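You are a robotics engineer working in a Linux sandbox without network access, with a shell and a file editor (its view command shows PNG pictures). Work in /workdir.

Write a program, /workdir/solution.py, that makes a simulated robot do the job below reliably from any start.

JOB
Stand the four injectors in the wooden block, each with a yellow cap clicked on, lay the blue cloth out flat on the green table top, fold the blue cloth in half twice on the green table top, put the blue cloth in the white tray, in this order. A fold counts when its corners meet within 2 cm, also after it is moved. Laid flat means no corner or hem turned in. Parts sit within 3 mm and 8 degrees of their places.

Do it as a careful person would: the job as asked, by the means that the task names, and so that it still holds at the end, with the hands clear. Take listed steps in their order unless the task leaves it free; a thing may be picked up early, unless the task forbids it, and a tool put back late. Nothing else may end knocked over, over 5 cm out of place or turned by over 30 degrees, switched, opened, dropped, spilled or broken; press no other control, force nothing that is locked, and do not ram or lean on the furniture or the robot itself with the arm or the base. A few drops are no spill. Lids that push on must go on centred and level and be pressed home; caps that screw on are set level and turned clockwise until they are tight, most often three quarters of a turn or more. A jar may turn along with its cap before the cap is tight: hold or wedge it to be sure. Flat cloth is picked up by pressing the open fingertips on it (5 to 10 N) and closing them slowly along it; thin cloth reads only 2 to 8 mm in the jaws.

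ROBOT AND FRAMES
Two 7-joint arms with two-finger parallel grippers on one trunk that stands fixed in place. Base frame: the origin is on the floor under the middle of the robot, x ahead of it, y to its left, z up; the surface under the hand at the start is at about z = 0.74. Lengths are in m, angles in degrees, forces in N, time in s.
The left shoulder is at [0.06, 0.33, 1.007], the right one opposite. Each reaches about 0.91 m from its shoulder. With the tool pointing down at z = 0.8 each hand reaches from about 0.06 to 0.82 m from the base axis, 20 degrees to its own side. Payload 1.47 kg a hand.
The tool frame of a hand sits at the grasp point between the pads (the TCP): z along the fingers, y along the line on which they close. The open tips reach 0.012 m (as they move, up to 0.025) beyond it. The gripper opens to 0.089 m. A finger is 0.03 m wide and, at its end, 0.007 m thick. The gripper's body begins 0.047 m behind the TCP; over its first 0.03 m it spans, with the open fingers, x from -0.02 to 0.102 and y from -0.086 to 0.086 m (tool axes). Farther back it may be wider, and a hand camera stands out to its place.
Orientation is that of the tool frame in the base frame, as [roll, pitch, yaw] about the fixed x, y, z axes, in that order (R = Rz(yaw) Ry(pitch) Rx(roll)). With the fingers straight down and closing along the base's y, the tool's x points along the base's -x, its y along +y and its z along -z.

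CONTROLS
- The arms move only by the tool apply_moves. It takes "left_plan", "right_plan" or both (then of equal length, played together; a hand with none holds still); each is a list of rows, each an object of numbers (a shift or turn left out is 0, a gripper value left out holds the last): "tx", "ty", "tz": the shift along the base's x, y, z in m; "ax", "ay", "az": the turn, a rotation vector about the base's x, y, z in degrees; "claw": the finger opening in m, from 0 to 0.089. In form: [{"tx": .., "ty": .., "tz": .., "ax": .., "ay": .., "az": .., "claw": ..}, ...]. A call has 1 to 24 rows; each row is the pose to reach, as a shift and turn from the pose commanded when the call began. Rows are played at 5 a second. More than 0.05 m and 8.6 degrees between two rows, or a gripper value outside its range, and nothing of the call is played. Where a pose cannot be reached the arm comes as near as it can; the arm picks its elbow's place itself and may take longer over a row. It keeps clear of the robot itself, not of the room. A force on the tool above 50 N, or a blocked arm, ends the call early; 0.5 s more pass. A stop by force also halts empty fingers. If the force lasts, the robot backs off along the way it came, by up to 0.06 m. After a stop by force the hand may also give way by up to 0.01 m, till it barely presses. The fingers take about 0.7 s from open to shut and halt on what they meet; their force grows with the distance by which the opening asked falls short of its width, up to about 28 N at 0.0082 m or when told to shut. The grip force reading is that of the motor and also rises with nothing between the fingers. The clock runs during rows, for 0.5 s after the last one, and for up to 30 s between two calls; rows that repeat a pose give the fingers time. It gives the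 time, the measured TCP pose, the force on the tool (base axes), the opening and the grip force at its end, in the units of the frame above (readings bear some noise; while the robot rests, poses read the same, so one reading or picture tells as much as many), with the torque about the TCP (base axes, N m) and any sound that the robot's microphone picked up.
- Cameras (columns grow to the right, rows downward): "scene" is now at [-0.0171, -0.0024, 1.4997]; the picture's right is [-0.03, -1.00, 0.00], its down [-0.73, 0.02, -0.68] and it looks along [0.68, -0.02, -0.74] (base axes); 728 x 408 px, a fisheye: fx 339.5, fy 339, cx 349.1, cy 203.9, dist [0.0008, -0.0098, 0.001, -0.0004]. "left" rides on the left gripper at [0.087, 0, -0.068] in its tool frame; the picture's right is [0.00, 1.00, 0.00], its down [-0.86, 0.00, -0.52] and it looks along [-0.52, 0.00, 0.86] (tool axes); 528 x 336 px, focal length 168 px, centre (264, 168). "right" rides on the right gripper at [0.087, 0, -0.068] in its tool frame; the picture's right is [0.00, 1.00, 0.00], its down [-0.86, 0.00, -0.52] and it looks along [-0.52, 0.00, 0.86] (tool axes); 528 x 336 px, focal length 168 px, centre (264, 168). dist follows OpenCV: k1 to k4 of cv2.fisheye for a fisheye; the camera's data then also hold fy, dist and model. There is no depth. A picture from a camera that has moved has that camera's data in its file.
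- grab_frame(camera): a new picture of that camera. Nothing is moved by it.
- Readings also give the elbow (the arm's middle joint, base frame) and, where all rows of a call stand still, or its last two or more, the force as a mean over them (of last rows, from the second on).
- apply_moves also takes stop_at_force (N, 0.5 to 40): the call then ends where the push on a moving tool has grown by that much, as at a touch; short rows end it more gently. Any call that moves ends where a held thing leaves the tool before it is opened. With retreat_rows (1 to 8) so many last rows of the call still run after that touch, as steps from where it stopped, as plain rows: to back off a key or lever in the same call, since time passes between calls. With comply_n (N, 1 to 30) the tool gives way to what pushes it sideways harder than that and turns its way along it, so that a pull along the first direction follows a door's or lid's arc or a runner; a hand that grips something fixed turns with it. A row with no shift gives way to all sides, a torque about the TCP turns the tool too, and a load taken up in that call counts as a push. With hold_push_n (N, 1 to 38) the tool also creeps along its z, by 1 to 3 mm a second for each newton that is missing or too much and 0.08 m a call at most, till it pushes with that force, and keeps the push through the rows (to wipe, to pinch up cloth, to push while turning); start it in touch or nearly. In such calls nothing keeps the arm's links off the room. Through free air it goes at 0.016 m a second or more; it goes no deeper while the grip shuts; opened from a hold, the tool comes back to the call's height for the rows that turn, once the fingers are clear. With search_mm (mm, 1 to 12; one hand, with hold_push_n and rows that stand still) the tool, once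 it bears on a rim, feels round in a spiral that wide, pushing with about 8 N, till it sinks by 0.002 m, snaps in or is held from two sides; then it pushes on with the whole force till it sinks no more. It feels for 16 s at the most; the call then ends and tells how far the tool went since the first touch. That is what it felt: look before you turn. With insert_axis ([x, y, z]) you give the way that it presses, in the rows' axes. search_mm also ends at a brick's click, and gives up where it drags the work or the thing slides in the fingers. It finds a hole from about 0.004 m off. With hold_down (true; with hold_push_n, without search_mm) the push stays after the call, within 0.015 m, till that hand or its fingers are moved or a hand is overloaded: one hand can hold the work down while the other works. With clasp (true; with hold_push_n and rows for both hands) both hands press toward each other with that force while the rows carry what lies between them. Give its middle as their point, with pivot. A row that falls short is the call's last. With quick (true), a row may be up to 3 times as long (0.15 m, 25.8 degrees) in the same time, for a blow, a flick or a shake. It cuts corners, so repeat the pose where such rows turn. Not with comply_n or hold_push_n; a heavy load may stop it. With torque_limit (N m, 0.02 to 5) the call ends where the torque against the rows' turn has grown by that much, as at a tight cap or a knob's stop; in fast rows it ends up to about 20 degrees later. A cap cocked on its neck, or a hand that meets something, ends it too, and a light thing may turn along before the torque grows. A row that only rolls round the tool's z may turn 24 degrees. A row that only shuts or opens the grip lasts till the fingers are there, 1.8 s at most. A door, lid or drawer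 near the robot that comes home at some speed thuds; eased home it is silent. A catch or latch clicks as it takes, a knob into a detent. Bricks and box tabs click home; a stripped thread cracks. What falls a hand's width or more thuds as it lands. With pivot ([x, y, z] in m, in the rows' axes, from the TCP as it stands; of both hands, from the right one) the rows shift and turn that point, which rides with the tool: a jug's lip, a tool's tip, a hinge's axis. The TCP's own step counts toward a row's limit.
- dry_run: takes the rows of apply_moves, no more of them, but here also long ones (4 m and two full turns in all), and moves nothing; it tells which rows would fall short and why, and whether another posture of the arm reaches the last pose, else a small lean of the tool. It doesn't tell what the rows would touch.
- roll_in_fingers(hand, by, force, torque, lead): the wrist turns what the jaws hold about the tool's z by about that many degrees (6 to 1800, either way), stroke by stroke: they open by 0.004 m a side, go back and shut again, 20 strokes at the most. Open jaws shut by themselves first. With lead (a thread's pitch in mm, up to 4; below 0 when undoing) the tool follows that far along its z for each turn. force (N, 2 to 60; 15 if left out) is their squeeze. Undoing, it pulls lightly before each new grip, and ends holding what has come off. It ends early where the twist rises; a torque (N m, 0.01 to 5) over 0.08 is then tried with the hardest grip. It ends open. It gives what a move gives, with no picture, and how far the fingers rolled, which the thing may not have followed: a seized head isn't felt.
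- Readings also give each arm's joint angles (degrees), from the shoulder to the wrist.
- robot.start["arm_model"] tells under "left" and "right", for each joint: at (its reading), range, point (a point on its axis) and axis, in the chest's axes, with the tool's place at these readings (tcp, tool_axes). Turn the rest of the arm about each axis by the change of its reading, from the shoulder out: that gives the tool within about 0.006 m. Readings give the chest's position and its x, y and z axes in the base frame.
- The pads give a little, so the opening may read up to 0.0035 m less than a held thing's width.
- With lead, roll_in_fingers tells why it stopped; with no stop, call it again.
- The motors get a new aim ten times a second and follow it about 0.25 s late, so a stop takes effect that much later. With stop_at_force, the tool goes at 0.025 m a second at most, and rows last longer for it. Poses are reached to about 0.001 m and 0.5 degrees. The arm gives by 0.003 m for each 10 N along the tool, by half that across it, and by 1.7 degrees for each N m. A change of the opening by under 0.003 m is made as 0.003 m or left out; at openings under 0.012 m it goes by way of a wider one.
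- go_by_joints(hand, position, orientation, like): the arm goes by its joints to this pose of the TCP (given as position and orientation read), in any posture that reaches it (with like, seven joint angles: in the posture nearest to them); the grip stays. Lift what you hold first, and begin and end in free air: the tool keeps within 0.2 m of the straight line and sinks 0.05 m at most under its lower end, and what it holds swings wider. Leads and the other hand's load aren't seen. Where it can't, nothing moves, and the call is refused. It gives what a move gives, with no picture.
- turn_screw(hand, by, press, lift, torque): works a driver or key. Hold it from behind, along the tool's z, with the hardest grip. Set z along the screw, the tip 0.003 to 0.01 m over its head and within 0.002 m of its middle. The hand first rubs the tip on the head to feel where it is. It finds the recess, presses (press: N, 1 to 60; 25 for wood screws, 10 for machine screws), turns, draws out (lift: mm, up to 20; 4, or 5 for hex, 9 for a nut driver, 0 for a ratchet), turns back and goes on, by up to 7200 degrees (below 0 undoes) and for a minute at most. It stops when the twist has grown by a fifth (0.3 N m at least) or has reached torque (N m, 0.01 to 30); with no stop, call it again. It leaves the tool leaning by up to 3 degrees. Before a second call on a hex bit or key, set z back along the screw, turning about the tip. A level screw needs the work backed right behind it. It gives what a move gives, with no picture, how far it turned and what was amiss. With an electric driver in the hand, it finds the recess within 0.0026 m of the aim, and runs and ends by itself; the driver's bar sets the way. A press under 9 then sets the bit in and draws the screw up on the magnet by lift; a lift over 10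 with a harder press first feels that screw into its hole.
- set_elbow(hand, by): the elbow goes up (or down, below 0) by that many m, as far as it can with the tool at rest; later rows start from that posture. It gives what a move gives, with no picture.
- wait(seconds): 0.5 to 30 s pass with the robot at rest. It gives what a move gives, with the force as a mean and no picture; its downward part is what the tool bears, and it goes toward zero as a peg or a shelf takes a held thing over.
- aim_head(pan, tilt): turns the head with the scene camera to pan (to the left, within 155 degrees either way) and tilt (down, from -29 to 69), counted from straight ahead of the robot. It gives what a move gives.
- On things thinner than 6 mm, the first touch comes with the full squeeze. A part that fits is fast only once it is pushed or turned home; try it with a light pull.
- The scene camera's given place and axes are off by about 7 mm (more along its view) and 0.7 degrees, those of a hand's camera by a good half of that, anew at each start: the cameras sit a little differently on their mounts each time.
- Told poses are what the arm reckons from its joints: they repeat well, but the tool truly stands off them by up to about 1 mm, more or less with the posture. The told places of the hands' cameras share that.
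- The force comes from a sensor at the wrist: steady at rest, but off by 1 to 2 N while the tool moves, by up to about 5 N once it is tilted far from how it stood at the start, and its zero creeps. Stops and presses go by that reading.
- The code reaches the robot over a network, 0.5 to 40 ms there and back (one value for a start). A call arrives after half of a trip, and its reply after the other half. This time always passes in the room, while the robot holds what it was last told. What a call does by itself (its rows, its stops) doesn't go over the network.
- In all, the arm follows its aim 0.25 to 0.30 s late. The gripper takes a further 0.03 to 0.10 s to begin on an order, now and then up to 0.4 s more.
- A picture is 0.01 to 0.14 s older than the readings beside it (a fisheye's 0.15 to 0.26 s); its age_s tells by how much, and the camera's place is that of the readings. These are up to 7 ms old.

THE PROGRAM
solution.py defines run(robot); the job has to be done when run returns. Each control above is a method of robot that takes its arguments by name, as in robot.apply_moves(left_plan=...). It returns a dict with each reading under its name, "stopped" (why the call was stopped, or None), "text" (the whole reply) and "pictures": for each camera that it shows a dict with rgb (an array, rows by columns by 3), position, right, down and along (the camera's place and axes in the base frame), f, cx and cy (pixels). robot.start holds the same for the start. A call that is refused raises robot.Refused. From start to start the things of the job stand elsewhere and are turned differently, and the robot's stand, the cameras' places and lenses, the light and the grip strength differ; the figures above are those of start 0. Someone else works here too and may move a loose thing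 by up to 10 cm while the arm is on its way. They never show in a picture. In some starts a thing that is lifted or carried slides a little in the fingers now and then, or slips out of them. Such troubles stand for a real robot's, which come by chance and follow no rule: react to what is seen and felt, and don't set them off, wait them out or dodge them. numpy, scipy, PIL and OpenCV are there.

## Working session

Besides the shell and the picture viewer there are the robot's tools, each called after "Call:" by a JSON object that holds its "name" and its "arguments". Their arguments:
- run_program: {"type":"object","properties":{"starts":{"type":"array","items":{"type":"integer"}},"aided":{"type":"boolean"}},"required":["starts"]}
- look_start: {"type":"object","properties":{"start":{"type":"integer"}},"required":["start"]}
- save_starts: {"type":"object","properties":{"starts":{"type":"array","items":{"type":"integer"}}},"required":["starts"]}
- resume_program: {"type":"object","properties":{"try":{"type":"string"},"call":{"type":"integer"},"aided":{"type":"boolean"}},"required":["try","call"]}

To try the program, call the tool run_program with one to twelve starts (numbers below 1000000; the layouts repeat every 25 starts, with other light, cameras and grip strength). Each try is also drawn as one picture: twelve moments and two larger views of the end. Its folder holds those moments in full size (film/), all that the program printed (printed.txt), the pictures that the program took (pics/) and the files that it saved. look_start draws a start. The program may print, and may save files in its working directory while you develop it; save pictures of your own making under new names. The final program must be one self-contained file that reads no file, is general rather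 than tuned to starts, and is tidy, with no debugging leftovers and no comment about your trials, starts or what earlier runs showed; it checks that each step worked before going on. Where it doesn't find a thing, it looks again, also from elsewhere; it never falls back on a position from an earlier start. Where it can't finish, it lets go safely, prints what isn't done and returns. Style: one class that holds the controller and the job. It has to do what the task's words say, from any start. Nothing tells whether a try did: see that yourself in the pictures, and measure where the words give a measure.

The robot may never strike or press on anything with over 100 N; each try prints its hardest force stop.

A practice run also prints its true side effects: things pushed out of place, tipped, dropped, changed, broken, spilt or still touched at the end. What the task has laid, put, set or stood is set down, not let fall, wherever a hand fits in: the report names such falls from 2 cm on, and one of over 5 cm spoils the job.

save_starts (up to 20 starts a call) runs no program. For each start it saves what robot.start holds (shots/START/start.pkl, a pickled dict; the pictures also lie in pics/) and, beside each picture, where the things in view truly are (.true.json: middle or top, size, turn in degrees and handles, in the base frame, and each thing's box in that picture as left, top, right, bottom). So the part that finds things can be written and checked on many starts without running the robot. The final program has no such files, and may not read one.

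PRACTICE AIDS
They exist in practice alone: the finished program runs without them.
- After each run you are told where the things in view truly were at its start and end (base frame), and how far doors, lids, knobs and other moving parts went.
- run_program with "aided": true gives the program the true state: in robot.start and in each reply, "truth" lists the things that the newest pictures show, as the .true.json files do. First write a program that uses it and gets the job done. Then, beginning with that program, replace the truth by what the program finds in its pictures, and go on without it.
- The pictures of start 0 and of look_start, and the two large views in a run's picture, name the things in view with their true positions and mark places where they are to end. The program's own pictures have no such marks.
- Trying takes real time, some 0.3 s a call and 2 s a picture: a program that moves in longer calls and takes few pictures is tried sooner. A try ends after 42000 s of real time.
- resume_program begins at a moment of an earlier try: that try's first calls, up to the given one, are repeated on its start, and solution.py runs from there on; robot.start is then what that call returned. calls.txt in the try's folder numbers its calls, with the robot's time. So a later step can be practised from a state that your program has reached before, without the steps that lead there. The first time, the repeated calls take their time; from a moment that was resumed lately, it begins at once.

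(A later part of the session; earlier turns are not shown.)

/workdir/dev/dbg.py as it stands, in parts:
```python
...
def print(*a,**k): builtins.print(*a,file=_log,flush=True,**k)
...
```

Call:
{"name": "run_program", "arguments": {"starts": [1015,1016,1017,1018,1019,1020,1021,1022,1023,1024], "aided": false}}

```text
start 1015: the program ran to its end; ended at 7035 s after 2961 calls; force stops 0; side effects: none; picture: runs/164_start1015/film.png
truly, at the start (base frame, m): tested injector middle [0.67, 0.444, 0.802], turned -90.0 degrees; tested injector middle [0.67, 0.398, 0.802], turned -90.0 degrees; tested injector middle [0.628, 0.305, 0.782], turned -59.0 degrees; tested injector middle [0.713, 0.233, 0.753], turned -137.0 degrees; yellow dust cap middle [0.448, 0.37, 0.759], turned -34.0 degrees; yellow dust cap middle [0.435, 0.265, 0.747], turned 128.0 degrees; yellow dust cap middle [0.499, 0.405, 0.759], turned 114.0 degrees; blue cloth middle [0.535, -0.267, 0.76], its own corners [[0.646, -0.255, 0.741], [0.575, -0.32, 0.741], [0.464, -0.282, 0.741], [0.597, -0.199, 0.763]], 24% lying open; green table top top [0.77, 0.19, 0.74], turned -90.0 degrees; cloth tray top [0.877, 0.303, 0.744], turned -93.0 degrees; carrying block middle [0.57, 0.375, 0.777], turned -91.0 degrees; injector board middle [0.58, 0.375, 0.77], turned -90.0 degrees
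truly, at the end (base frame, m): tested injector middle [0.572, 0.443, 0.804], turned -47.0 degrees; tested injector middle [0.567, 0.398, 0.804], turned -48.0 degrees; tested injector middle [0.562, 0.352, 0.804], turned -117.0 degrees; tested injector middle [0.557, 0.306, 0.804], turned 20.0 degrees; blue cloth middle [0.585, 0.02, 0.742], its own corners [[0.741, -0.139, 0.746], [0.434, -0.122, 0.751], [0.429, 0.178, 0.741], [0.74, 0.173, 0.751]], 99% lying open; green table top top [0.77, 0.19, 0.74], turned -90.0 degrees; cloth tray top [0.877, 0.303, 0.744], turned -93.0 degrees; carrying block middle [0.564, 0.375, 0.777], turned -96.0 degrees; injector board middle [0.58, 0.375, 0.77], turned -90.0 degrees; orange t-shirt middle [0.563, 0.655, 0.783], its own corners (two of the hem, then the upper outer ends) [[0.444, 0.655, 0.749], [0.602, 0.671, 0.745], [0.464, 0.54, 0.756], [0.485, 0.736, 0.749]], the middle of its top edge [0.691, 0.584, 0.746], 14% lying open; laundry tray middle [0.57, 0.647, 0.762], turned -90.0 degrees
Stopped, as the blue cloth does not come to lie flat. Not done: lay the blue cloth out flat; fold it in half twice; put it in the white tray.

start 1016: the program ran to its end; ended at 4241 s after 1831 calls; force stops 0; side effects: none; picture: runs/164_start1016/film.png
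truly, at the start (base frame, m): tested injector middle [0.307, 0.414, 0.765], turned -166.0 degrees; tested injector middle [0.52, 0.348, 0.802], turned -90.0 degrees; tested injector middle [0.356, 0.249, 0.765], turned -107.0 degrees; tested injector middle [0.52, 0.256, 0.802], turned -90.0 degrees; yellow dust cap middle [0.483, 0.421, 0.759], turned -131.0 degrees; yellow dust cap middle [0.341, 0.317, 0.759], turned 48.0 degrees; yellow dust cap middle [0.482, 0.383, 0.759], turned -63.0 degrees; yellow dust cap middle [0.303, 0.296, 0.759], turned -19.0 degrees; blue cloth middle [0.406, -0.353, 0.763], its own corners [[0.503, -0.326, 0.765], [0.443, -0.417, 0.741], [0.344, -0.347, 0.741], [0.426, -0.272, 0.741]], 20% lying open; green table top top [0.62, 0.14, 0.74], turned -90.0 degrees; cloth tray top [0.734, 0.211, 0.744], turned -108.0 degrees; carrying block middle [0.422, 0.325, 0.777], turned -90.0 degrees; injector board middle [0.43, 0.325, 0.77], turned -90.0 degrees; orange t-shirt middle [0.413, 0.605, 0.783], its own corners (two of the hem, then the upper outer ends) [[0.294, 0.605, 0.749], [0.452, 0.621, 0.745], [0.314, 0.489, 0.756], [0.336, 0.686, 0.749]], the middle of its top edge [0.541, 0.534, 0.746], 14% lying open; red peg middle [0.635, -0.205, 0.746], turned -4.0 degrees
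truly, at the end (base frame, m): tested injector middle [0.423, 0.256, 0.804], turned 150.0 degrees; tested injector middle [0.424, 0.394, 0.804], turned -75.0 degrees; tested injector middle [0.423, 0.303, 0.804], turned 91.0 degrees; tested injector middle [0.423, 0.349, 0.804], turned -122.0 degrees; yellow dust cap middle [0.423, 0.303, 0.845], turned -134.0 degrees; yellow dust cap middle [0.423, 0.349, 0.845], turned 123.0 degrees; yellow dust cap middle [0.423, 0.256, 0.845], turned -78.0 degrees; yellow dust cap middle [0.424, 0.394, 0.845], turned 56.0 degrees; blue cloth middle [0.718, 0.208, 0.749], its own corners [[0.622, 0.17, 0.752], [0.622, 0.166, 0.749], [0.62, 0.165, 0.747], [0.622, 0.168, 0.745]], 25% lying open; green table top top [0.62, 0.14, 0.74], turned -90.0 degrees; cloth tray top [0.734, 0.211, 0.744], turned -108.0 degrees; carrying block middle [0.423, 0.326, 0.777], turned -90.0 degrees; orange t-shirt middle [0.413, 0.605, 0.783], its own corners (two of the hem, then the upper outer ends) [[0.294, 0.605, 0.749], [0.452, 0.621, 0.745], [0.314, 0.489, 0.756], [0.336, 0.686, 0.749]], the middle of its top edge [0.541, 0.534, 0.746], 14% lying open; injector board middle [0.43, 0.325, 0.77], turned -90.0 degrees; laundry tray middle [0.42, 0.597, 0.762], turned -90.0 degrees
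Done: stand the injectors in the block with their caps clicked on; lay the blue cloth out flat; fold it in half twice; put it in the white tray.

start 1017: the program ran to its end; ended at 1618 s after 826 calls; force stops 0; side effects: none; picture: runs/164_start1017/film.png
truly, at the start (base frame, m): tested injector middle [0.57, 0.294, 0.802], turned -90.0 degrees; tested injector middle [0.57, 0.248, 0.802], turned -90.0 degrees; tested injector middle [0.57, 0.202, 0.802], turned -90.0 degrees; tested injector middle [0.528, 0.256, 0.765], turned 95.0 degrees; yellow dust cap middle [0.375, 0.318, 0.759], turned 11.0 degrees; yellow dust cap middle [0.368, 0.081, 0.747], turned -13.0 degrees; yellow dust cap middle [0.566, 0.08, 0.747], turned 144.0 degrees; yellow dust cap middle [0.347, 0.252, 0.759], turned -19.0 degrees; blue cloth middle [0.437, -0.485, 0.763], its own corners [[0.526, -0.428, 0.741], [0.483, -0.536, 0.741], [0.387, -0.487, 0.741], [0.478, -0.394, 0.744]], 22% lying open; green table top top [0.67, 0.04, 0.74], turned -90.0 degrees; cloth tray top [0.764, 0.182, 0.744], turned -100.0 degrees; carrying block middle [0.472, 0.225, 0.777], turned -90.0 degrees; injector board middle [0.48, 0.225, 0.77], turned -90.0 degrees
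truly, at the end (base frame, m): tested injector middle [0.474, 0.293, 0.804], turned -44.0 degrees; tested injector middle [0.474, 0.247, 0.804], turned -88.0 degrees; tested injector middle [0.474, 0.201, 0.804], turned -122.0 degrees; tested injector middle [0.474, 0.156, 0.804], turned 94.0 degrees; blue cloth middle [0.753, 0.183, 0.749], its own corners [[0.666, 0.125, 0.748], [0.668, 0.123, 0.749], [0.668, 0.124, 0.751], [0.668, 0.126, 0.745]], 25% lying open; green table top top [0.67, 0.04, 0.74], turned -90.0 degrees; cloth tray top [0.764, 0.182, 0.744], turned -100.0 degrees; orange t-shirt middle [0.463, 0.505, 0.783], its own corners (two of the hem, then the upper outer ends) [[0.344, 0.505, 0.749], [0.502, 0.521, 0.745], [0.364, 0.389, 0.756], [0.386, 0.586, 0.749]], the middle of its top edge [0.591, 0.434, 0.746], 14% lying open; laundry tray middle [0.47, 0.497, 0.762], turned -90.0 degrees; carrying block middle [0.474, 0.224, 0.777], turned -90.0 degrees; injector board middle [0.48, 0.225, 0.77], turned -90.0 degrees
Done: stand the injectors in the block with their caps clicked on; lay the blue cloth out flat; fold it in half twice; put it in the white tray.

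start 1018: the program ran to its end; ended at 1970 s after 968 calls; force stops 0; side effects: none; picture: runs/164_start1018/film.png
truly, at the start (base frame, m): tested injector middle [0.481, 0.404, 0.764], turned -4.0 degrees; tested injector middle [0.52, 0.348, 0.802], turned -90.0 degrees; tested injector middle [0.351, 0.279, 0.765], turned 116.0 degrees; tested injector middle [0.294, 0.332, 0.763], turned 37.0 degrees; yellow dust cap middle [0.479, 0.332, 0.759], turned -125.0 degrees; yellow dust cap middle [0.51, 0.189, 0.747], turned -176.0 degrees; yellow dust cap middle [0.311, 0.395, 0.759], turned 147.0 degrees; yellow dust cap middle [0.339, 0.355, 0.759], turned -19.0 degrees; blue cloth middle [0.406, -0.295, 0.758], its own corners [[0.519, -0.241, 0.741], [0.48, -0.333, 0.741], [0.317, -0.336, 0.741], [0.389, -0.217, 0.774]], 26% lying open; green table top top [0.62, 0.14, 0.74], turned -90.0 degrees; cloth tray top [0.72, 0.264, 0.744], turned -89.0 degrees; red peg middle [0.635, -0.205, 0.746], turned -4.0 degrees; carrying block middle [0.422, 0.325, 0.777], turned -90.0 degrees; yellow peg middle [0.635, -0.255, 0.746], turned 5.0 degrees; injector board middle [0.43, 0.325, 0.77], turned -90.0 degrees; peg tin middle [0.745, -0.225, 0.755], turned 0.0 degrees
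truly, at the end (base frame, m): tested injector middle [0.423, 0.297, 0.804], turned 112.0 degrees; tested injector middle [0.423, 0.389, 0.804], turned -40.0 degrees; tested injector middle [0.423, 0.25, 0.804], turned -167.0 degrees; tested injector middle [0.423, 0.343, 0.804], turned -125.0 degrees; blue cloth middle [0.704, 0.263, 0.749], its own corners [[0.627, 0.191, 0.747], [0.628, 0.192, 0.749], [0.627, 0.194, 0.751], [0.632, 0.197, 0.745]], 25% lying open; green table top top [0.62, 0.14, 0.74], turned -90.0 degrees; cloth tray top [0.72, 0.264, 0.744], turned -89.0 degrees; carrying block middle [0.423, 0.32, 0.777], turned -90.0 degrees; orange t-shirt middle [0.413, 0.611, 0.783], its own corners (two of the hem, then the upper outer ends) [[0.294, 0.611, 0.749], [0.452, 0.627, 0.745], [0.314, 0.495, 0.756], [0.335, 0.692, 0.749]], the middle of its top edge [0.541, 0.54, 0.746], 14% lying open; injector board middle [0.43, 0.325, 0.77], turned -90.0 degrees; laundry tray middle [0.42, 0.603, 0.762], turned -90.0 degrees
Done: stand the injectors in the block with their caps clicked on; lay the blue cloth out flat; fold it in half twice; put it in the white tray.

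start 1019: the program ran to its end; ended at 7382 s after 3315 calls; force stops 0; side effects: none; picture: runs/164_start1019/film.png
truly, at the start (base frame, m): tested injector middle [0.264, 0.386, 0.765], turned 0.0 degrees; tested injector middle [0.47, 0.398, 0.802], turned -90.0 degrees; tested injector middle [0.47, 0.352, 0.802], turned -90.0 degrees; tested injector middle [0.47, 0.306, 0.802], turned -90.0 degrees; yellow dust cap middle [0.256, 0.238, 0.747], turned -76.0 degrees; yellow dust cap middle [0.305, 0.348, 0.759], turned 160.0 degrees; yellow dust cap middle [0.288, 0.239, 0.747], turned -155.0 degrees; yellow dust cap middle [0.284, 0.434, 0.759], turned -99.0 degrees; blue cloth middle [0.359, -0.25, 0.76], its own corners [[0.474, -0.234, 0.748], [0.407, -0.297, 0.741], [0.292, -0.257, 0.741], [0.403, -0.195, 0.768]], 24% lying open; green table top top [0.57, 0.19, 0.74], turned -90.0 degrees; cloth tray top [0.659, 0.349, 0.744], turned -91.0 degrees; carrying block middle [0.372, 0.375, 0.777], turned -90.0 degrees; injector board middle [0.38, 0.375, 0.77], turned -90.0 degrees; red peg middle [0.585, -0.155, 0.746], turned -4.0 degrees; yellow peg middle [0.585, -0.205, 0.746], turned 5.0 degrees; white tray middle [0.659, 0.349, 0.751], turned -91.0 degrees
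truly, at the end (base frame, m): tested injector middle [0.374, 0.306, 0.804], turned 73.0 degrees; tested injector middle [0.376, 0.445, 0.804], turned -135.0 degrees; tested injector middle [0.375, 0.398, 0.804], turned -78.0 degrees; tested injector middle [0.374, 0.354, 0.804], turned -24.0 degrees; yellow dust cap middle [0.374, 0.306, 0.845], turned -112.0 degrees; yellow dust cap middle [0.375, 0.398, 0.845], turned 172.0 degrees; yellow dust cap middle [0.374, 0.354, 0.845], turned 155.0 degrees; yellow dust cap middle [0.376, 0.445, 0.845], turned -114.0 degrees; blue cloth middle [0.643, 0.35, 0.749], its own corners [[0.561, 0.286, 0.745], [0.565, 0.285, 0.749], [0.563, 0.281, 0.747], [0.568, 0.279, 0.747]], 25% lying open; green table top top [0.57, 0.19, 0.74], turned -90.0 degrees; cloth tray top [0.659, 0.349, 0.744], turned -91.0 degrees; carrying block middle [0.375, 0.376, 0.777], turned -91.0 degrees; injector board middle [0.38, 0.375, 0.77], turned -90.0 degrees; orange t-shirt middle [0.363, 0.655, 0.783], its own corners (two of the hem, then the upper outer ends) [[0.244, 0.655, 0.749], [0.402, 0.671, 0.745], [0.264, 0.539, 0.756], [0.286, 0.736, 0.749]], the middle of its top edge [0.491, 0.584, 0.746], 14% lying open; laundry tray middle [0.37, 0.647, 0.762], turned -90.0 degrees
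Done: stand the injectors in the block with their caps clicked on; lay the blue cloth out flat; fold it in half twice; put it in the white tray.

start 1020: the program ran to its end; ended at 3596 s after 1755 calls; force stops 0; side effects: none; picture: runs/164_start1020/film.png
truly, at the start (base frame, m): tested injector middle [0.688, 0.438, 0.752], turned -89.0 degrees; tested injector middle [0.491, 0.281, 0.765], turned -77.0 degrees; tested injector middle [0.67, 0.302, 0.802], turned -90.0 degrees; tested injector middle [0.682, 0.216, 0.785], turned 68.0 degrees; yellow dust cap middle [0.64, 0.354, 0.759], turned -96.0 degrees; yellow dust cap middle [0.513, 0.418, 0.759], turned 103.0 degrees; yellow dust cap middle [0.521, 0.324, 0.759], turned -22.0 degrees; blue cloth middle [0.542, -0.297, 0.76], its own corners [[0.654, -0.28, 0.741], [0.581, -0.359, 0.741], [0.49, -0.297, 0.741], [0.586, -0.234, 0.746]], 26% lying open; green table top top [0.77, 0.14, 0.74], turned -90.0 degrees; cloth tray top [0.877, 0.292, 0.744], turned -95.0 degrees; orange t-shirt middle [0.563, 0.608, 0.783], its own corners (two of the hem, then the upper outer ends) [[0.444, 0.607, 0.749], [0.602, 0.624, 0.745], [0.465, 0.491, 0.756], [0.484, 0.688, 0.749]], the middle of its top edge [0.692, 0.538, 0.746], 14% lying open; laundry tray middle [0.57, 0.6, 0.762], turned -89.0 degrees
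truly, at the end (base frame, m): tested injector middle [0.575, 0.255, 0.804], turned -89.0 degrees; tested injector middle [0.575, 0.347, 0.804], turned 75.0 degrees; tested injector middle [0.575, 0.392, 0.804], turned -88.0 degrees; tested injector middle [0.575, 0.301, 0.804], turned 111.0 degrees; blue cloth middle [0.859, 0.286, 0.753], its own corners [[0.774, 0.221, 0.745], [0.769, 0.233, 0.749], [0.768, 0.231, 0.751], [0.809, 0.222, 0.745]], 24% lying open; green table top top [0.77, 0.14, 0.74], turned -90.0 degrees; cloth tray top [0.877, 0.292, 0.744], turned -95.0 degrees; carrying block middle [0.575, 0.324, 0.777], turned -90.0 degrees; orange t-shirt middle [0.562, 0.615, 0.783], its own corners (two of the hem, then the upper outer ends) [[0.444, 0.614, 0.749], [0.601, 0.632, 0.745], [0.465, 0.498, 0.756], [0.484, 0.695, 0.749]], the middle of its top edge [0.692, 0.546, 0.746], 14% lying open; injector board middle [0.58, 0.325, 0.77], turned -90.0 degrees; laundry tray middle [0.569, 0.607, 0.762], turned -89.0 degrees
Done: stand the injectors in the block with their caps clicked on; lay the blue cloth out flat; fold it in half twice; put it in the white tray.

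start 1021: the program ran to its end; ended at 2130 s after 963 calls; force stops 0; side effects: none; picture: runs/164_start1021/film.png
truly, at the start (base frame, m): tested injector middle [0.57, 0.394, 0.802], turned -90.0 degrees; tested injector middle [0.57, 0.348, 0.802], turned -90.0 degrees; tested injector middle [0.57, 0.302, 0.802], turned -90.0 degrees; tested injector middle [0.57, 0.256, 0.802], turned -90.0 degrees; yellow dust cap middle [0.412, 0.356, 0.759], turned 149.0 degrees; yellow dust cap middle [0.418, 0.417, 0.759], turned 21.0 degrees; yellow dust cap middle [0.339, 0.215, 0.747], turned 143.0 degrees; yellow dust cap middle [0.373, 0.292, 0.759], turned 165.0 degrees; blue cloth middle [0.471, -0.356, 0.759], its own corners [[0.568, -0.301, 0.741], [0.53, -0.385, 0.741], [0.383, -0.387, 0.741], [0.478, -0.282, 0.75]], 24% lying open; green table top top [0.67, 0.14, 0.74], turned -90.0 degrees; cloth tray top [0.778, 0.251, 0.744], turned -87.0 degrees; carrying block middle [0.472, 0.325, 0.777], turned -90.0 degrees; injector board middle [0.48, 0.325, 0.77], turned -90.0 degrees; orange t-shirt middle [0.463, 0.605, 0.783], its own corners (two of the hem, then the upper outer ends) [[0.344, 0.605, 0.749], [0.502, 0.621, 0.745], [0.364, 0.49, 0.756], [0.385, 0.686, 0.749]], the middle of its top edge [0.591, 0.534, 0.746], 14% lying open; laundry tray middle [0.47, 0.597, 0.762], turned -90.0 degrees; white tray middle [0.778, 0.251, 0.751], turned -87.0 degrees
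truly, at the end (base frame, m): tested injector middle [0.474, 0.394, 0.804], turned -122.0 degrees; tested injector middle [0.475, 0.348, 0.804], turned -91.0 degrees; tested injector middle [0.474, 0.302, 0.804], turned -90.0 degrees; tested injector middle [0.474, 0.256, 0.804], turned -122.0 degrees; yellow dust cap middle [0.474, 0.256, 0.845], turned 133.0 degrees; yellow dust cap middle [0.474, 0.302, 0.845], turned 21.0 degrees; yellow dust cap middle [0.475, 0.348, 0.845], turned 112.0 degrees; yellow dust cap middle [0.474, 0.394, 0.845], turned -133.0 degrees; blue cloth middle [0.762, 0.244, 0.749], its own corners [[0.691, 0.165, 0.748], [0.69, 0.168, 0.752], [0.688, 0.173, 0.753], [0.691, 0.165, 0.747]], 25% lying open; green table top top [0.67, 0.14, 0.74], turned -90.0 degrees; cloth tray top [0.778, 0.251, 0.744], turned -87.0 degrees; carrying block middle [0.474, 0.325, 0.777], turned -90.0 degrees; orange t-shirt middle [0.463, 0.605, 0.783], its own corners (two of the hem, then the upper outer ends) [[0.344, 0.605, 0.749], [0.502, 0.621, 0.745], [0.364, 0.49, 0.756], [0.385, 0.686, 0.749]], the middle of its top edge [0.591, 0.534, 0.746], 14% lying open; injector board middle [0.48, 0.325, 0.77], turned -90.0 degrees; laundry tray middle [0.47, 0.597, 0.762], turned -90.0 degrees
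Done: stand the injectors in the block with their caps clicked on; lay the blue cloth out flat; fold it in half twice; put it in the white tray.

start 1022: the program ran to its end; ended at 6642 s after 2795 calls; force stops 0; side effects: none; picture: runs/164_start1022/film.png
truly, at the start (base frame, m): tested injector middle [0.57, 0.444, 0.802], turned -90.0 degrees; tested injector middle [0.416, 0.391, 0.765], turned 71.0 degrees; tested injector middle [0.57, 0.352, 0.802], turned -90.0 degrees; tested injector middle [0.559, 0.271, 0.785], turned 125.0 degrees; yellow dust cap middle [0.381, 0.301, 0.759], turned 99.0 degrees; yellow dust cap middle [0.336, 0.363, 0.747], turned 149.0 degrees; yellow dust cap middle [0.385, 0.352, 0.759], turned -90.0 degrees; yellow dust cap middle [0.526, 0.38, 0.759], turned 42.0 degrees; blue cloth middle [0.446, -0.315, 0.76], its own corners [[0.548, -0.247, 0.741], [0.501, -0.353, 0.741], [0.358, -0.32, 0.741], [0.474, -0.23, 0.749]], 23% lying open; green table top top [0.67, 0.19, 0.74], turned -90.0 degrees; cloth tray top [0.772, 0.311, 0.744], turned -80.0 degrees; carrying block middle [0.472, 0.375, 0.777], turned -90.0 degrees; injector board middle [0.48, 0.375, 0.77], turned -90.0 degrees; red peg middle [0.685, -0.155, 0.746], turned -4.0 degrees
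truly, at the end (base frame, m): tested injector middle [0.473, 0.397, 0.804], turned -59.0 degrees; tested injector middle [0.472, 0.304, 0.804], turned 173.0 degrees; tested injector middle [0.472, 0.35, 0.804], turned -28.0 degrees; tested injector middle [0.473, 0.443, 0.804], turned 81.0 degrees; blue cloth middle [0.492, 0.031, 0.742], its own corners [[0.34, 0.188, 0.748], [0.653, 0.185, 0.741], [0.642, -0.127, 0.741], [0.351, -0.111, 0.758]], 98% lying open; green table top top [0.67, 0.19, 0.74], turned -90.0 degrees; cloth tray top [0.772, 0.311, 0.744], turned -80.0 degrees; carrying block middle [0.473, 0.374, 0.777], turned -90.0 degrees; injector board middle [0.48, 0.375, 0.77], turned -90.0 degrees; orange t-shirt middle [0.463, 0.655, 0.783], its own corners (two of the hem, then the upper outer ends) [[0.344, 0.655, 0.749], [0.502, 0.671, 0.745], [0.364, 0.54, 0.756], [0.385, 0.736, 0.749]], the middle of its top edge [0.591, 0.584, 0.746], 14% lying open; laundry tray middle [0.47, 0.647, 0.762], turned -90.0 degrees
Stopped, as the blue cloth does not come to lie flat. Not done: lay the blue cloth out flat; fold it in half twice; put it in the white tray.

start 1023: the program ran to its end; ended at 3860 s after 1737 calls; force stops 0; side effects: none; picture: runs/164_start1023/film.png
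truly, at the start (base frame, m): tested injector middle [0.673, 0.488, 0.752], turned 93.0 degrees; tested injector middle [0.67, 0.398, 0.802], turned -90.0 degrees; tested injector middle [0.628, 0.354, 0.782], turned -111.0 degrees; tested injector middle [0.67, 0.306, 0.802], turned -90.0 degrees; yellow dust cap middle [0.436, 0.453, 0.747], turned 36.0 degrees; yellow dust cap middle [0.456, 0.395, 0.759], turned -13.0 degrees; yellow dust cap middle [0.47, 0.238, 0.747], turned -47.0 degrees; yellow dust cap middle [0.436, 0.349, 0.747], turned 95.0 degrees; blue cloth middle [0.549, -0.276, 0.761], its own corners [[0.657, -0.266, 0.756], [0.579, -0.327, 0.741], [0.514, -0.271, 0.741], [0.571, -0.188, 0.751]], 23% lying open; green table top top [0.77, 0.19, 0.74], turned -90.0 degrees; cloth tray top [0.841, 0.375, 0.744], turned -90.0 degrees; orange t-shirt middle [0.562, 0.658, 0.783], its own corners (two of the hem, then the upper outer ends) [[0.444, 0.657, 0.749], [0.601, 0.675, 0.745], [0.465, 0.542, 0.756], [0.484, 0.739, 0.749]], the middle of its top edge [0.692, 0.588, 0.746], 14% lying open; laundry tray middle [0.57, 0.65, 0.762], turned -89.0 degrees
truly, at the end (base frame, m): tested injector middle [0.569, 0.306, 0.804], turned -107.0 degrees; tested injector middle [0.573, 0.444, 0.804], turned -77.0 degrees; tested injector middle [0.57, 0.352, 0.804], turned 170.0 degrees; tested injector middle [0.572, 0.397, 0.804], turned -46.0 degrees; yellow dust cap middle [0.57, 0.352, 0.845], turned 35.0 degrees; yellow dust cap middle [0.572, 0.397, 0.845], turned -43.0 degrees; yellow dust cap middle [0.569, 0.306, 0.845], turned -21.0 degrees; yellow dust cap middle [0.573, 0.444, 0.845], turned 110.0 degrees; blue cloth middle [0.827, 0.376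, 0.753], its own corners [[0.753, 0.3, 0.752], [0.795, 0.326, 0.747], [0.748, 0.298, 0.747], [0.757, 0.296, 0.748]], 25% lying open; green table top top [0.77, 0.19, 0.74], turned -90.0 degrees; cloth tray top [0.841, 0.375, 0.744], turned -90.0 degrees; carrying block middle [0.571, 0.374, 0.777], turned -92.0 degrees; injector board middle [0.581, 0.375, 0.77], turned -90.0 degrees; orange t-shirt middle [0.563, 0.663, 0.783], its own corners (two of the hem, then the upper outer ends) [[0.444, 0.662, 0.749], [0.601, 0.679, 0.745], [0.465, 0.546, 0.756], [0.484, 0.743, 0.749]], the middle of its top edge [0.692, 0.592, 0.746], 14% lying open; laundry tray middle [0.57, 0.655, 0.762], turned -90.0 degrees
Done: stand the injectors in the block with their caps clicked on; lay the blue cloth out flat; fold it in half twice; put it in the white tray.

start 1024: the program ran to its end; ended at 1741 s after 857 calls; force stops 0; side effects: none; picture: runs/164_start1024/film.png
truly, at the start (base frame, m): tested injector middle [0.67, 0.444, 0.802], turned -90.0 degrees; tested injector middle [0.67, 0.398, 0.802], turned -90.0 degrees; tested injector middle [0.67, 0.352, 0.802], turned -90.0 degrees; tested injector middle [0.67, 0.306, 0.802], turned -90.0 degrees; yellow dust cap middle [0.491, 0.254, 0.749], turned -2.0 degrees; yellow dust cap middle [0.488, 0.309, 0.759], turned -141.0 degrees; yellow dust cap middle [0.627, 0.229, 0.749], turned 40.0 degrees; yellow dust cap middle [0.45, 0.391, 0.759], turned 90.0 degrees; blue cloth middle [0.537, -0.314, 0.762], its own corners [[0.632, -0.259, 0.741], [0.576, -0.354, 0.741], [0.475, -0.306, 0.781], [0.529, -0.214, 0.746]], 21% lying open; green table top top [0.77, 0.19, 0.74], turned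 -90.0 degrees; cloth tray top [0.861, 0.348, 0.744], turned -99.0 degrees; carrying block middle [0.572, 0.375, 0.777], turned -90.0 degrees; injector board middle [0.58, 0.375, 0.77], turned -90.0 degrees; orange t-shirt middle [0.563, 0.655, 0.783], its own corners (two of the hem, then the upper outer ends) [[0.444, 0.655, 0.749], [0.602, 0.671, 0.745], [0.464, 0.54, 0.756], [0.485, 0.736, 0.749]], the middle of its top edge [0.691, 0.584, 0.746], 14% lying open; laundry tray middle [0.57, 0.647, 0.762], turned -90.0 degrees; red peg middle [0.785, -0.155, 0.746], turned -4.0 degrees
truly, at the end (base frame, m): tested injector middle [0.575, 0.443, 0.804], turned -88.0 degrees; tested injector middle [0.575, 0.397, 0.804], turned 19.0 degrees; tested injector middle [0.576, 0.351, 0.804], turned -60.0 degrees; tested injector middle [0.576, 0.305, 0.804], turned -135.0 degrees; yellow dust cap middle [0.575, 0.397, 0.845], turned 161.0 degrees; yellow dust cap middle [0.575, 0.443, 0.845], turned 76.0 degrees; blue cloth middle [0.842, 0.343, 0.749], its own corners [[0.75, 0.292, 0.748], [0.749, 0.295, 0.749], [0.75, 0.298, 0.753], [0.752, 0.292, 0.745]], 24% lying open; green table top top [0.77, 0.19, 0.74], turned -90.0 degrees; cloth tray top [0.861, 0.348, 0.744], turned -99.0 degrees; carrying block middle [0.575, 0.375, 0.777], turned -90.0 degrees; injector board middle [0.58, 0.375, 0.77], turned -90.0 degrees; orange t-shirt middle [0.563, 0.655, 0.783], its own corners (two of the hem, then the upper outer ends) [[0.444, 0.655, 0.749], [0.602, 0.671, 0.745], [0.464, 0.54, 0.756], [0.485, 0.736, 0.749]], the middle of its top edge [0.691, 0.584, 0.746], 14% lying open; laundry tray middle [0.57, 0.647, 0.762], turned -90.0 degrees
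Done: stand the injectors in the block with their caps clicked on; lay the blue cloth out flat; fold it in half twice; put it in the white tray.
```

```bash
cd /workdir && cat dev/06_cloth.py && grep -n "def see_cloth" -A28 dev/14_cloth.py; nproc
```

```text
# ---------------------------------------------------------------------- the cloth's outline

def find_cloth(views, scene):
    """The patch of the table that all views show blue: its points, outline and share of the whole cloth."""
    step = 0.002
    grid = level_grid(at(scene.boxes["board"].top + [0.15, -0.38, 0], scene.table + 0.003), (0.4, 0.56), step)
    shown, count = np.ones(grid.shape[:2]), np.zeros(grid.shape[:2])
    for view in views:
        pixels = project(view, grid)
        seen = sample(view.free, pixels) > 0.99
        shown, count = np.where(seen, np.minimum(shown, sample(view.maps["cloth"], pixels)), shown), count + seen
    mask = (shown > 0.5) & (count > 0) & (inside_by(scene.edges, grid) > -0.015) & (box_distance(scene.boxes["basket"], grid) > 0.03)
    labels, _ = ndimage.label(ndimage.binary_opening(mask))
    sizes = np.bincount(labels.ravel())[1:]
    if not len(sizes) or sizes.max() * step ** 2 < 0.04 * CLOTH ** 2:
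        return None
    mask = ndimage.binary_fill_holes(labels == 1 + np.argmax(sizes))
    columns, rows = max(cv2.findContours(mask.astype(np.uint8), cv2.RETR_EXTERNAL, cv2.CHAIN_APPROX_NONE)[0], key=len)[:, 0].T
    cloth = Record(points=grid[mask], outline=grid[rows, columns], share=mask.sum() * (step / CLOTH) ** 2,
                   whole=count[ndimage.binary_dilation(mask, iterations=2)].min() > 0)
    cloth.middle = cloth.points.mean(axis=0)
    colours = max((from_above(view, grid) for view in views[::-1]), key=lambda sight: sight[1][mask].sum())[0]
    cloth.shades = ndimage.median_filter(colours[..., 2], 3)[mask]
    box = cv2.boxPoints(cv2.minAreaRect(cloth.outline[:, :2].astype(np.float32)))
    cloth.frame = np.array(sorted((at(corner, grid[0, 0, 2]) for corner in box), key=lambda corner: bearing(corner - cloth.middle)))
    sides = [unit(b - a) for a, b in zip(cloth.frame, np.roll(cloth.frame, -1, axis=0))]
    cloth.corners = np.array([cloth.outline[np.argmax(cloth.outline @ (before - after))] for before, after in zip(np.roll(sides, 1, axis=0), sides)])
    return cloth


def inward_from(cloth, tip, reach=0.06):
    """The direction from a tip of the outline into the cloth."""
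    return unit(cloth.points[np.linalg.norm(cloth.points - tip, axis=1) < reach].mean(axis=0) - tip)


def edge_of(cloth, way):
    """The two far (1) or near (-1) corners, the left one first."""
    corners = cloth.corners[np.argsort(-way * cloth.corners[:, 0])[:2]]
    return corners[np.argsort(-corners[:, 1])]


def crease_of(cloth):
    """The middle of the folded cloth's far left side, and the direction in which that side faces."""
    outward, middle = heading(wrap(bearing(cloth.frame[1] - cloth.frame[0]) - 65, 90) + 65), cloth.frame.mean(axis=0)
    return middle + outward * extent(cloth, middle, outward), outward


def loose_corner(cloth):
    """The corner of the folded cloth where its own four corners meet."""
    return max(cloth.corners, key=lambda corner: corner @ heading(bearing(crease_of(cloth)[1]) + 135))


def extent(cloth, start, way):
    """How far the cloth reaches from a place in a direction."""
    offsets = cloth.outline - start
    return (offsets @ way)[np.abs(offsets @ np.cross(UP, way)) < 0.02].max(initial=0)


def sharp_tips(cloth):
    """The tips of the outline, clockwise, each with the angle that the cloth fills around it."""
    outline = cloth.outline[::2]
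    distances = np.linalg.norm(outline[:, None, :2] - cloth.points[::3, :2], axis=2)
    area = 3 * cloth.share * CLOTH ** 2 / len(cloth.points)
    angles = np.mean([(distances < reach).sum(axis=1) * area / (np.pi * reach ** 2) * 360 for reach in (0.025, 0.05)], axis=0)
    near = np.linalg.norm(outline[:, None] - outline, axis=2) < 0.03
    tips = [(outline[index], angles[index]) for index in range(len(outline))
            if angles[index] < 145 and index == np.argmin(np.where(near[index], angles, 360))]
    return sorted(tips, key=lambda tip: -bearing(tip[0] - cloth.middle))


def whole_edges(cloth):
    """Pairs of tips that may be the ends of one side, each with a cost; the left end first, as seen from the cloth."""
    edges = []
    for (left, left_angle), (right, right_angle) in permutations(sharp_tips(cloth), 2):
        outward = np.cross(UP, unit(right - left))
        beyond = ((cloth.points - left) @ outward > 0.01).mean()
        cost = abs(apart(left, right) - CLOTH) / 0.02 + (abs(left_angle - 100) + abs(right_angle - 100)) / 20 + beyond / 0.04
        edges.append(Record(ends=(left, right), turn=bearing(outward), cost=cost))
    return edges


def best_edge(cloth, combed):
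    """The likeliest whole side, or None; one that faces the robot counts less, and so does the one last combed from."""
    edges = whole_edges(cloth)
    for edge in edges:
        edge.cost += 1.0 * (abs(edge.turn) > 105) + 2.5 * (abs(wrap(edge.turn - combed)) < 45)
    return min(edges, key=lambda edge: edge.cost, default=None)


def unflatness(cloth):
    """How far the outline falls short of the whole square: at its corners, in its size, or on average along two sides."""
    sizes = np.linalg.norm(cloth.frame[:2] - cloth.frame[1:3], axis=1)
    missing = sizes.prod() - cloth.share * CLOTH ** 2
    return max(np.linalg.norm(cloth.corners - cloth.frame, axis=1).max(), CLOTH + 0.003 - sizes.min(), missing / (2 * CLOTH))


def misfold(cloth, size):
    """How far the sides of the outline differ from those of a cloth folded to this depth and width."""
    sides = [np.linalg.norm(corners - np.roll(corners, -1, axis=0), axis=1).reshape(2, 2) for corners in (cloth.corners, cloth.frame)]
    return np.abs(np.vstack(sides) - size - 0.003).max()


def is_folded(cloth, within):
    return misfold(cloth, (CLOTH / 2, CLOTH / 2)) < within


def is_flush(cloth, slack=0.0):
    """Whether no layer of the folded cloth sticks out, and the place where its corners meet is a full corner."""
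    outward = crease_of(cloth)[1]
    ahead, aside = cloth.outline @ outward, cloth.outline @ np.cross(UP, outward)
    rear = aside[ahead < ahead.min() + 0.07]
    notch = np.hypot(ahead - ahead.min(), aside - rear.max()).min()
    return max(notch - 0.008, np.ptp(ahead) - CLOTH / 2 - 0.0125, np.ptp(rear) - CLOTH / 2 - 0.015) < slack


def roughness(cloth):
    """How much the folded cloth's shade varies away from its creases, as it does over wrinkles."""
    outward = crease_of(cloth)[1]
    ahead, aside = (cloth.points @ way - (cloth.outline @ way).min() for way in (outward, np.cross(UP, outward)))
    dark, middle, bright = np.percentile(cloth.shades[(np.abs(ahead - 0.053) < 0.031) & (np.abs(aside - 0.082) < 0.056)], [2, 50, 98])
    return (bright - dark) / middle


def widest_notch(mask):
    """The widest notch near the first corner of a mask, from tip to tip, in cells."""
    outline = max(cv2.findContours(mask.astype(np.uint8), cv2.RETR_EXTERNAL, cv2.CHAIN_APPROX_NONE)[0], key=len)[:, 0]
    tips, widths = np.sort(cv2.convexHull(outline, returnPoints=False)[:, 0]), [0.0]
    for first, last in zip(tips, np.r_[tips[1:], tips[0] + len(outline)]):
        rim = outline.take(range(first, last + 1), axis=0, mode="wrap")
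        width = np.linalg.norm(rim[-1] - rim[0])
        depths = np.abs((rim - rim[0]) @ ((rim[-1] - rim[0])[::-1] * [1, -1])) / max(width, 1)
        if depths.max() > max(1.5, 0.11 * width) and np.linalg.norm(rim[np.argmax(depths)] - outline.min(axis=0)) < 45:
            widths.append(width)
    return max(widths)


def hem_depth(shades, mask):
    """How many rows inside the mask the hem of an upper layer shows as a sharp line near the first corner, or 0."""
    top, side = np.argmax(mask[:, :75].any(axis=1)), np.argmax(mask[:75].any(axis=0))
    slopes = ndimage.gaussian_filter1d(shades, 1.2, axis=0, order=1) * ndimage.binary_erosion(mask, iterations=4, border_value=1)
    slopes -= ndimage.median_filter(slopes, (15, 1))
    depths, skews, columns = np.meshgrid(np.arange(9, 55), np.linspace(-0.5, 0.3, 21), np.arange(5, 41), indexing="ij")
    contrast = np.abs(ndimage.map_coordinates(slopes, [top + depths + skews * columns, side + columns], order=1).mean(axis=2))
    if DEBUG: print('   hem %d c%.0f r%.0f' % (depths[..., 0].flat[np.argmax(contrast)], contrast.max() * 1000, contrast.max() / np.median(contrast)))
    return depths[..., 0].flat[np.argmax(contrast)] * (contrast.max() > max(0.0105, 7.5 * np.median(contrast)))


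def corner_gaps(view, cloth):
    """How far a close view shows the folded cloth's corners apart: across a notch, toward the last crease, and along it."""
    outward, steps = crease_of(cloth)[1], np.arange(-30, 85) * 0.001
    grid = loose_corner(cloth) + UP * 0.003 + steps[:, None, None] * outward + steps[:, None] * np.cross(outward, UP)
    colours, seen = from_above(view, grid)
    mask = ndimage.binary_opening(seen & (sample(view.maps["cloth"], project(view, grid)) > 0.5), iterations=2)
    shades = np.log(colours[..., 2] + 1)
    return np.array([widest_notch(mask), hem_depth(shades, mask), hem_depth(shades.T, mask.T)]) * 0.001 if mask.any() else (np.inf, 0, 0)

19:    def see_cloth(self, hand="right", near=None):
20-        """Look at the cloth from above, and from other places if it is not all in view."""
21-        near, cloth = self.spot if near is None else near, None
22-        for shift in ((0, 0), (0, -0.25), (0.15, 0), (0, 0.15)):
23-            middle = at(near + at(shift, 0) if cloth is None else cloth.middle, self.scene.table)
24-            targets = middle + lattice((-0.17, 0, 0.17), (-0.22, 0, 0.22), [0])
25-            back = min(0.7 - middle[0], 0)
26-            views = [self.watch(hand, middle + [back, side, 0.37], targets, attitude(0, -15)) for side in (0.06, -0.06)]
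27-            cloth = find_cloth(views, self.scene)
28-            if cloth is not None and cloth.whole and apart(cloth.middle, middle) < 0.2:
29-                break
30-        if cloth is None:
31-            raise Trouble("the blue cloth is not to be seen on the table")
32-        if DEBUG: cloth.views = views
33-        return cloth
34-
35-    def awkwardness(self, hand, poses, opening):
36-        """The arm's worst strain at some poses, and much more where the hand lacks room there."""
37-        points = placed(gripper_points(opening), poses)
38-        fingers = gripper_points(opening)[:, 2] > -0.02
39-        points[:, fingers, 2] = np.maximum(points[:, fingers, 2], self.scene.table + 0.009)
40-        gap = clearance(obstacles(self.scene), points).min()
41-        return max(0.9, *(strain(self.posture(hand, *pose)) for pose in poses)) + 500 * max(0.01 - gap, 0)
42-
43-    def pinch_pose(self, hand, spot, yaw, opening, pitches=range(-32, 25, 8)):
44-        """How awkward it is to have both open fingertips just above the table at a spot, and the best pose for it."""
45-        options = []
46-        for pitch in pitches:
47-            axes = attitude(yaw, pitch)
2
```

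```bash
cd /workdir && python3 - <<'E'
import glob,os,cv2,numpy as np
def F(s): return sorted((f for f in glob.glob('/workdir/runs/164_start%d/pics/*.png'%s) if not os.path.basename(f).startswith('000')),key=lambda f:int(os.path.basename(f).split('_')[0]))
ims=[]
for s in range(1015,1025): print(s,len(F(s)),[os.path.basename(f)[:-4] for f in F(s)[-12:]])
for s,i in ((1020,-1),(1023,-1),(1024,-1),(1015,-1),(1022,-1),(1022,-2)):
    im=cv2.imread(F(s)[i]); cv2.putText(im,str(s),(3,14),0,.5,(0,255,255),1); ims.append(im)
cv2.imwrite('/workdir/pics/m.png',np.vstack([np.hstack(ims[:3]),np.hstack(ims[3:])]))
E
```

```text
1015 423 ['2959_right', '2962_right', '2974_right', '2977_right', '2989_right', '2992_right', '3004_right', '3007_right', '3021_right', '3024_right', '3036_right', '3041_right']
1016 283 ['1859_right', '1862_right', '1867_left', '1872_left', '1875_left', '1878_left', '1881_left', '1895_left', '1898_left', '1901_left', '1904_left', '1907_left']
1017 172 ['834_right', '838_right', '843_left', '848_left', '851_left', '854_left', '857_left', '872_left', '875_left', '878_left', '882_left', '885_left']
1018 214 ['980_right', '983_right', '988_left', '993_left', '996_left', '999_left', '1002_left', '1016_left', '1019_left', '1022_left', '1025_left', '1029_left']
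1019 514 ['3340_left', '3345_left', '3348_left', '3351_left', '3365_left', '3370_left', '3373_left', '3376_left', '3379_left', '3394_left', '3397_left', '3400_left']
1020 358 ['1780_right', '1783_right', '1788_left', '1793_left', '1797_left', '1800_left', '1803_left', '1818_left', '1821_left', '1824_left', '1827_left', '1830_left']
1021 162 ['977_right', '980_right', '985_left', '990_left', '993_left', '996_left', '999_left', '1014_left', '1017_left', '1020_left', '1023_left', '1026_left']
1022 403 ['2771_right', '2774_right', '2785_right', '2788_right', '2800_right', '2805_right', '2816_right', '2819_right', '2852_right', '2855_right', '2870_right', '2873_right']
1023 293 ['1767_right', '1770_right', '1775_left', '1778_left', '1781_left', '1784_left', '1787_left', '1801_left', '1804_left', '1807_left', '1810_left', '1813_left']
1024 176 ['867_right', '871_right', '876_left', '881_left', '886_left', '889_left', '892_left', '906_left', '910_left', '913_left', '916_left', '920_left']
```

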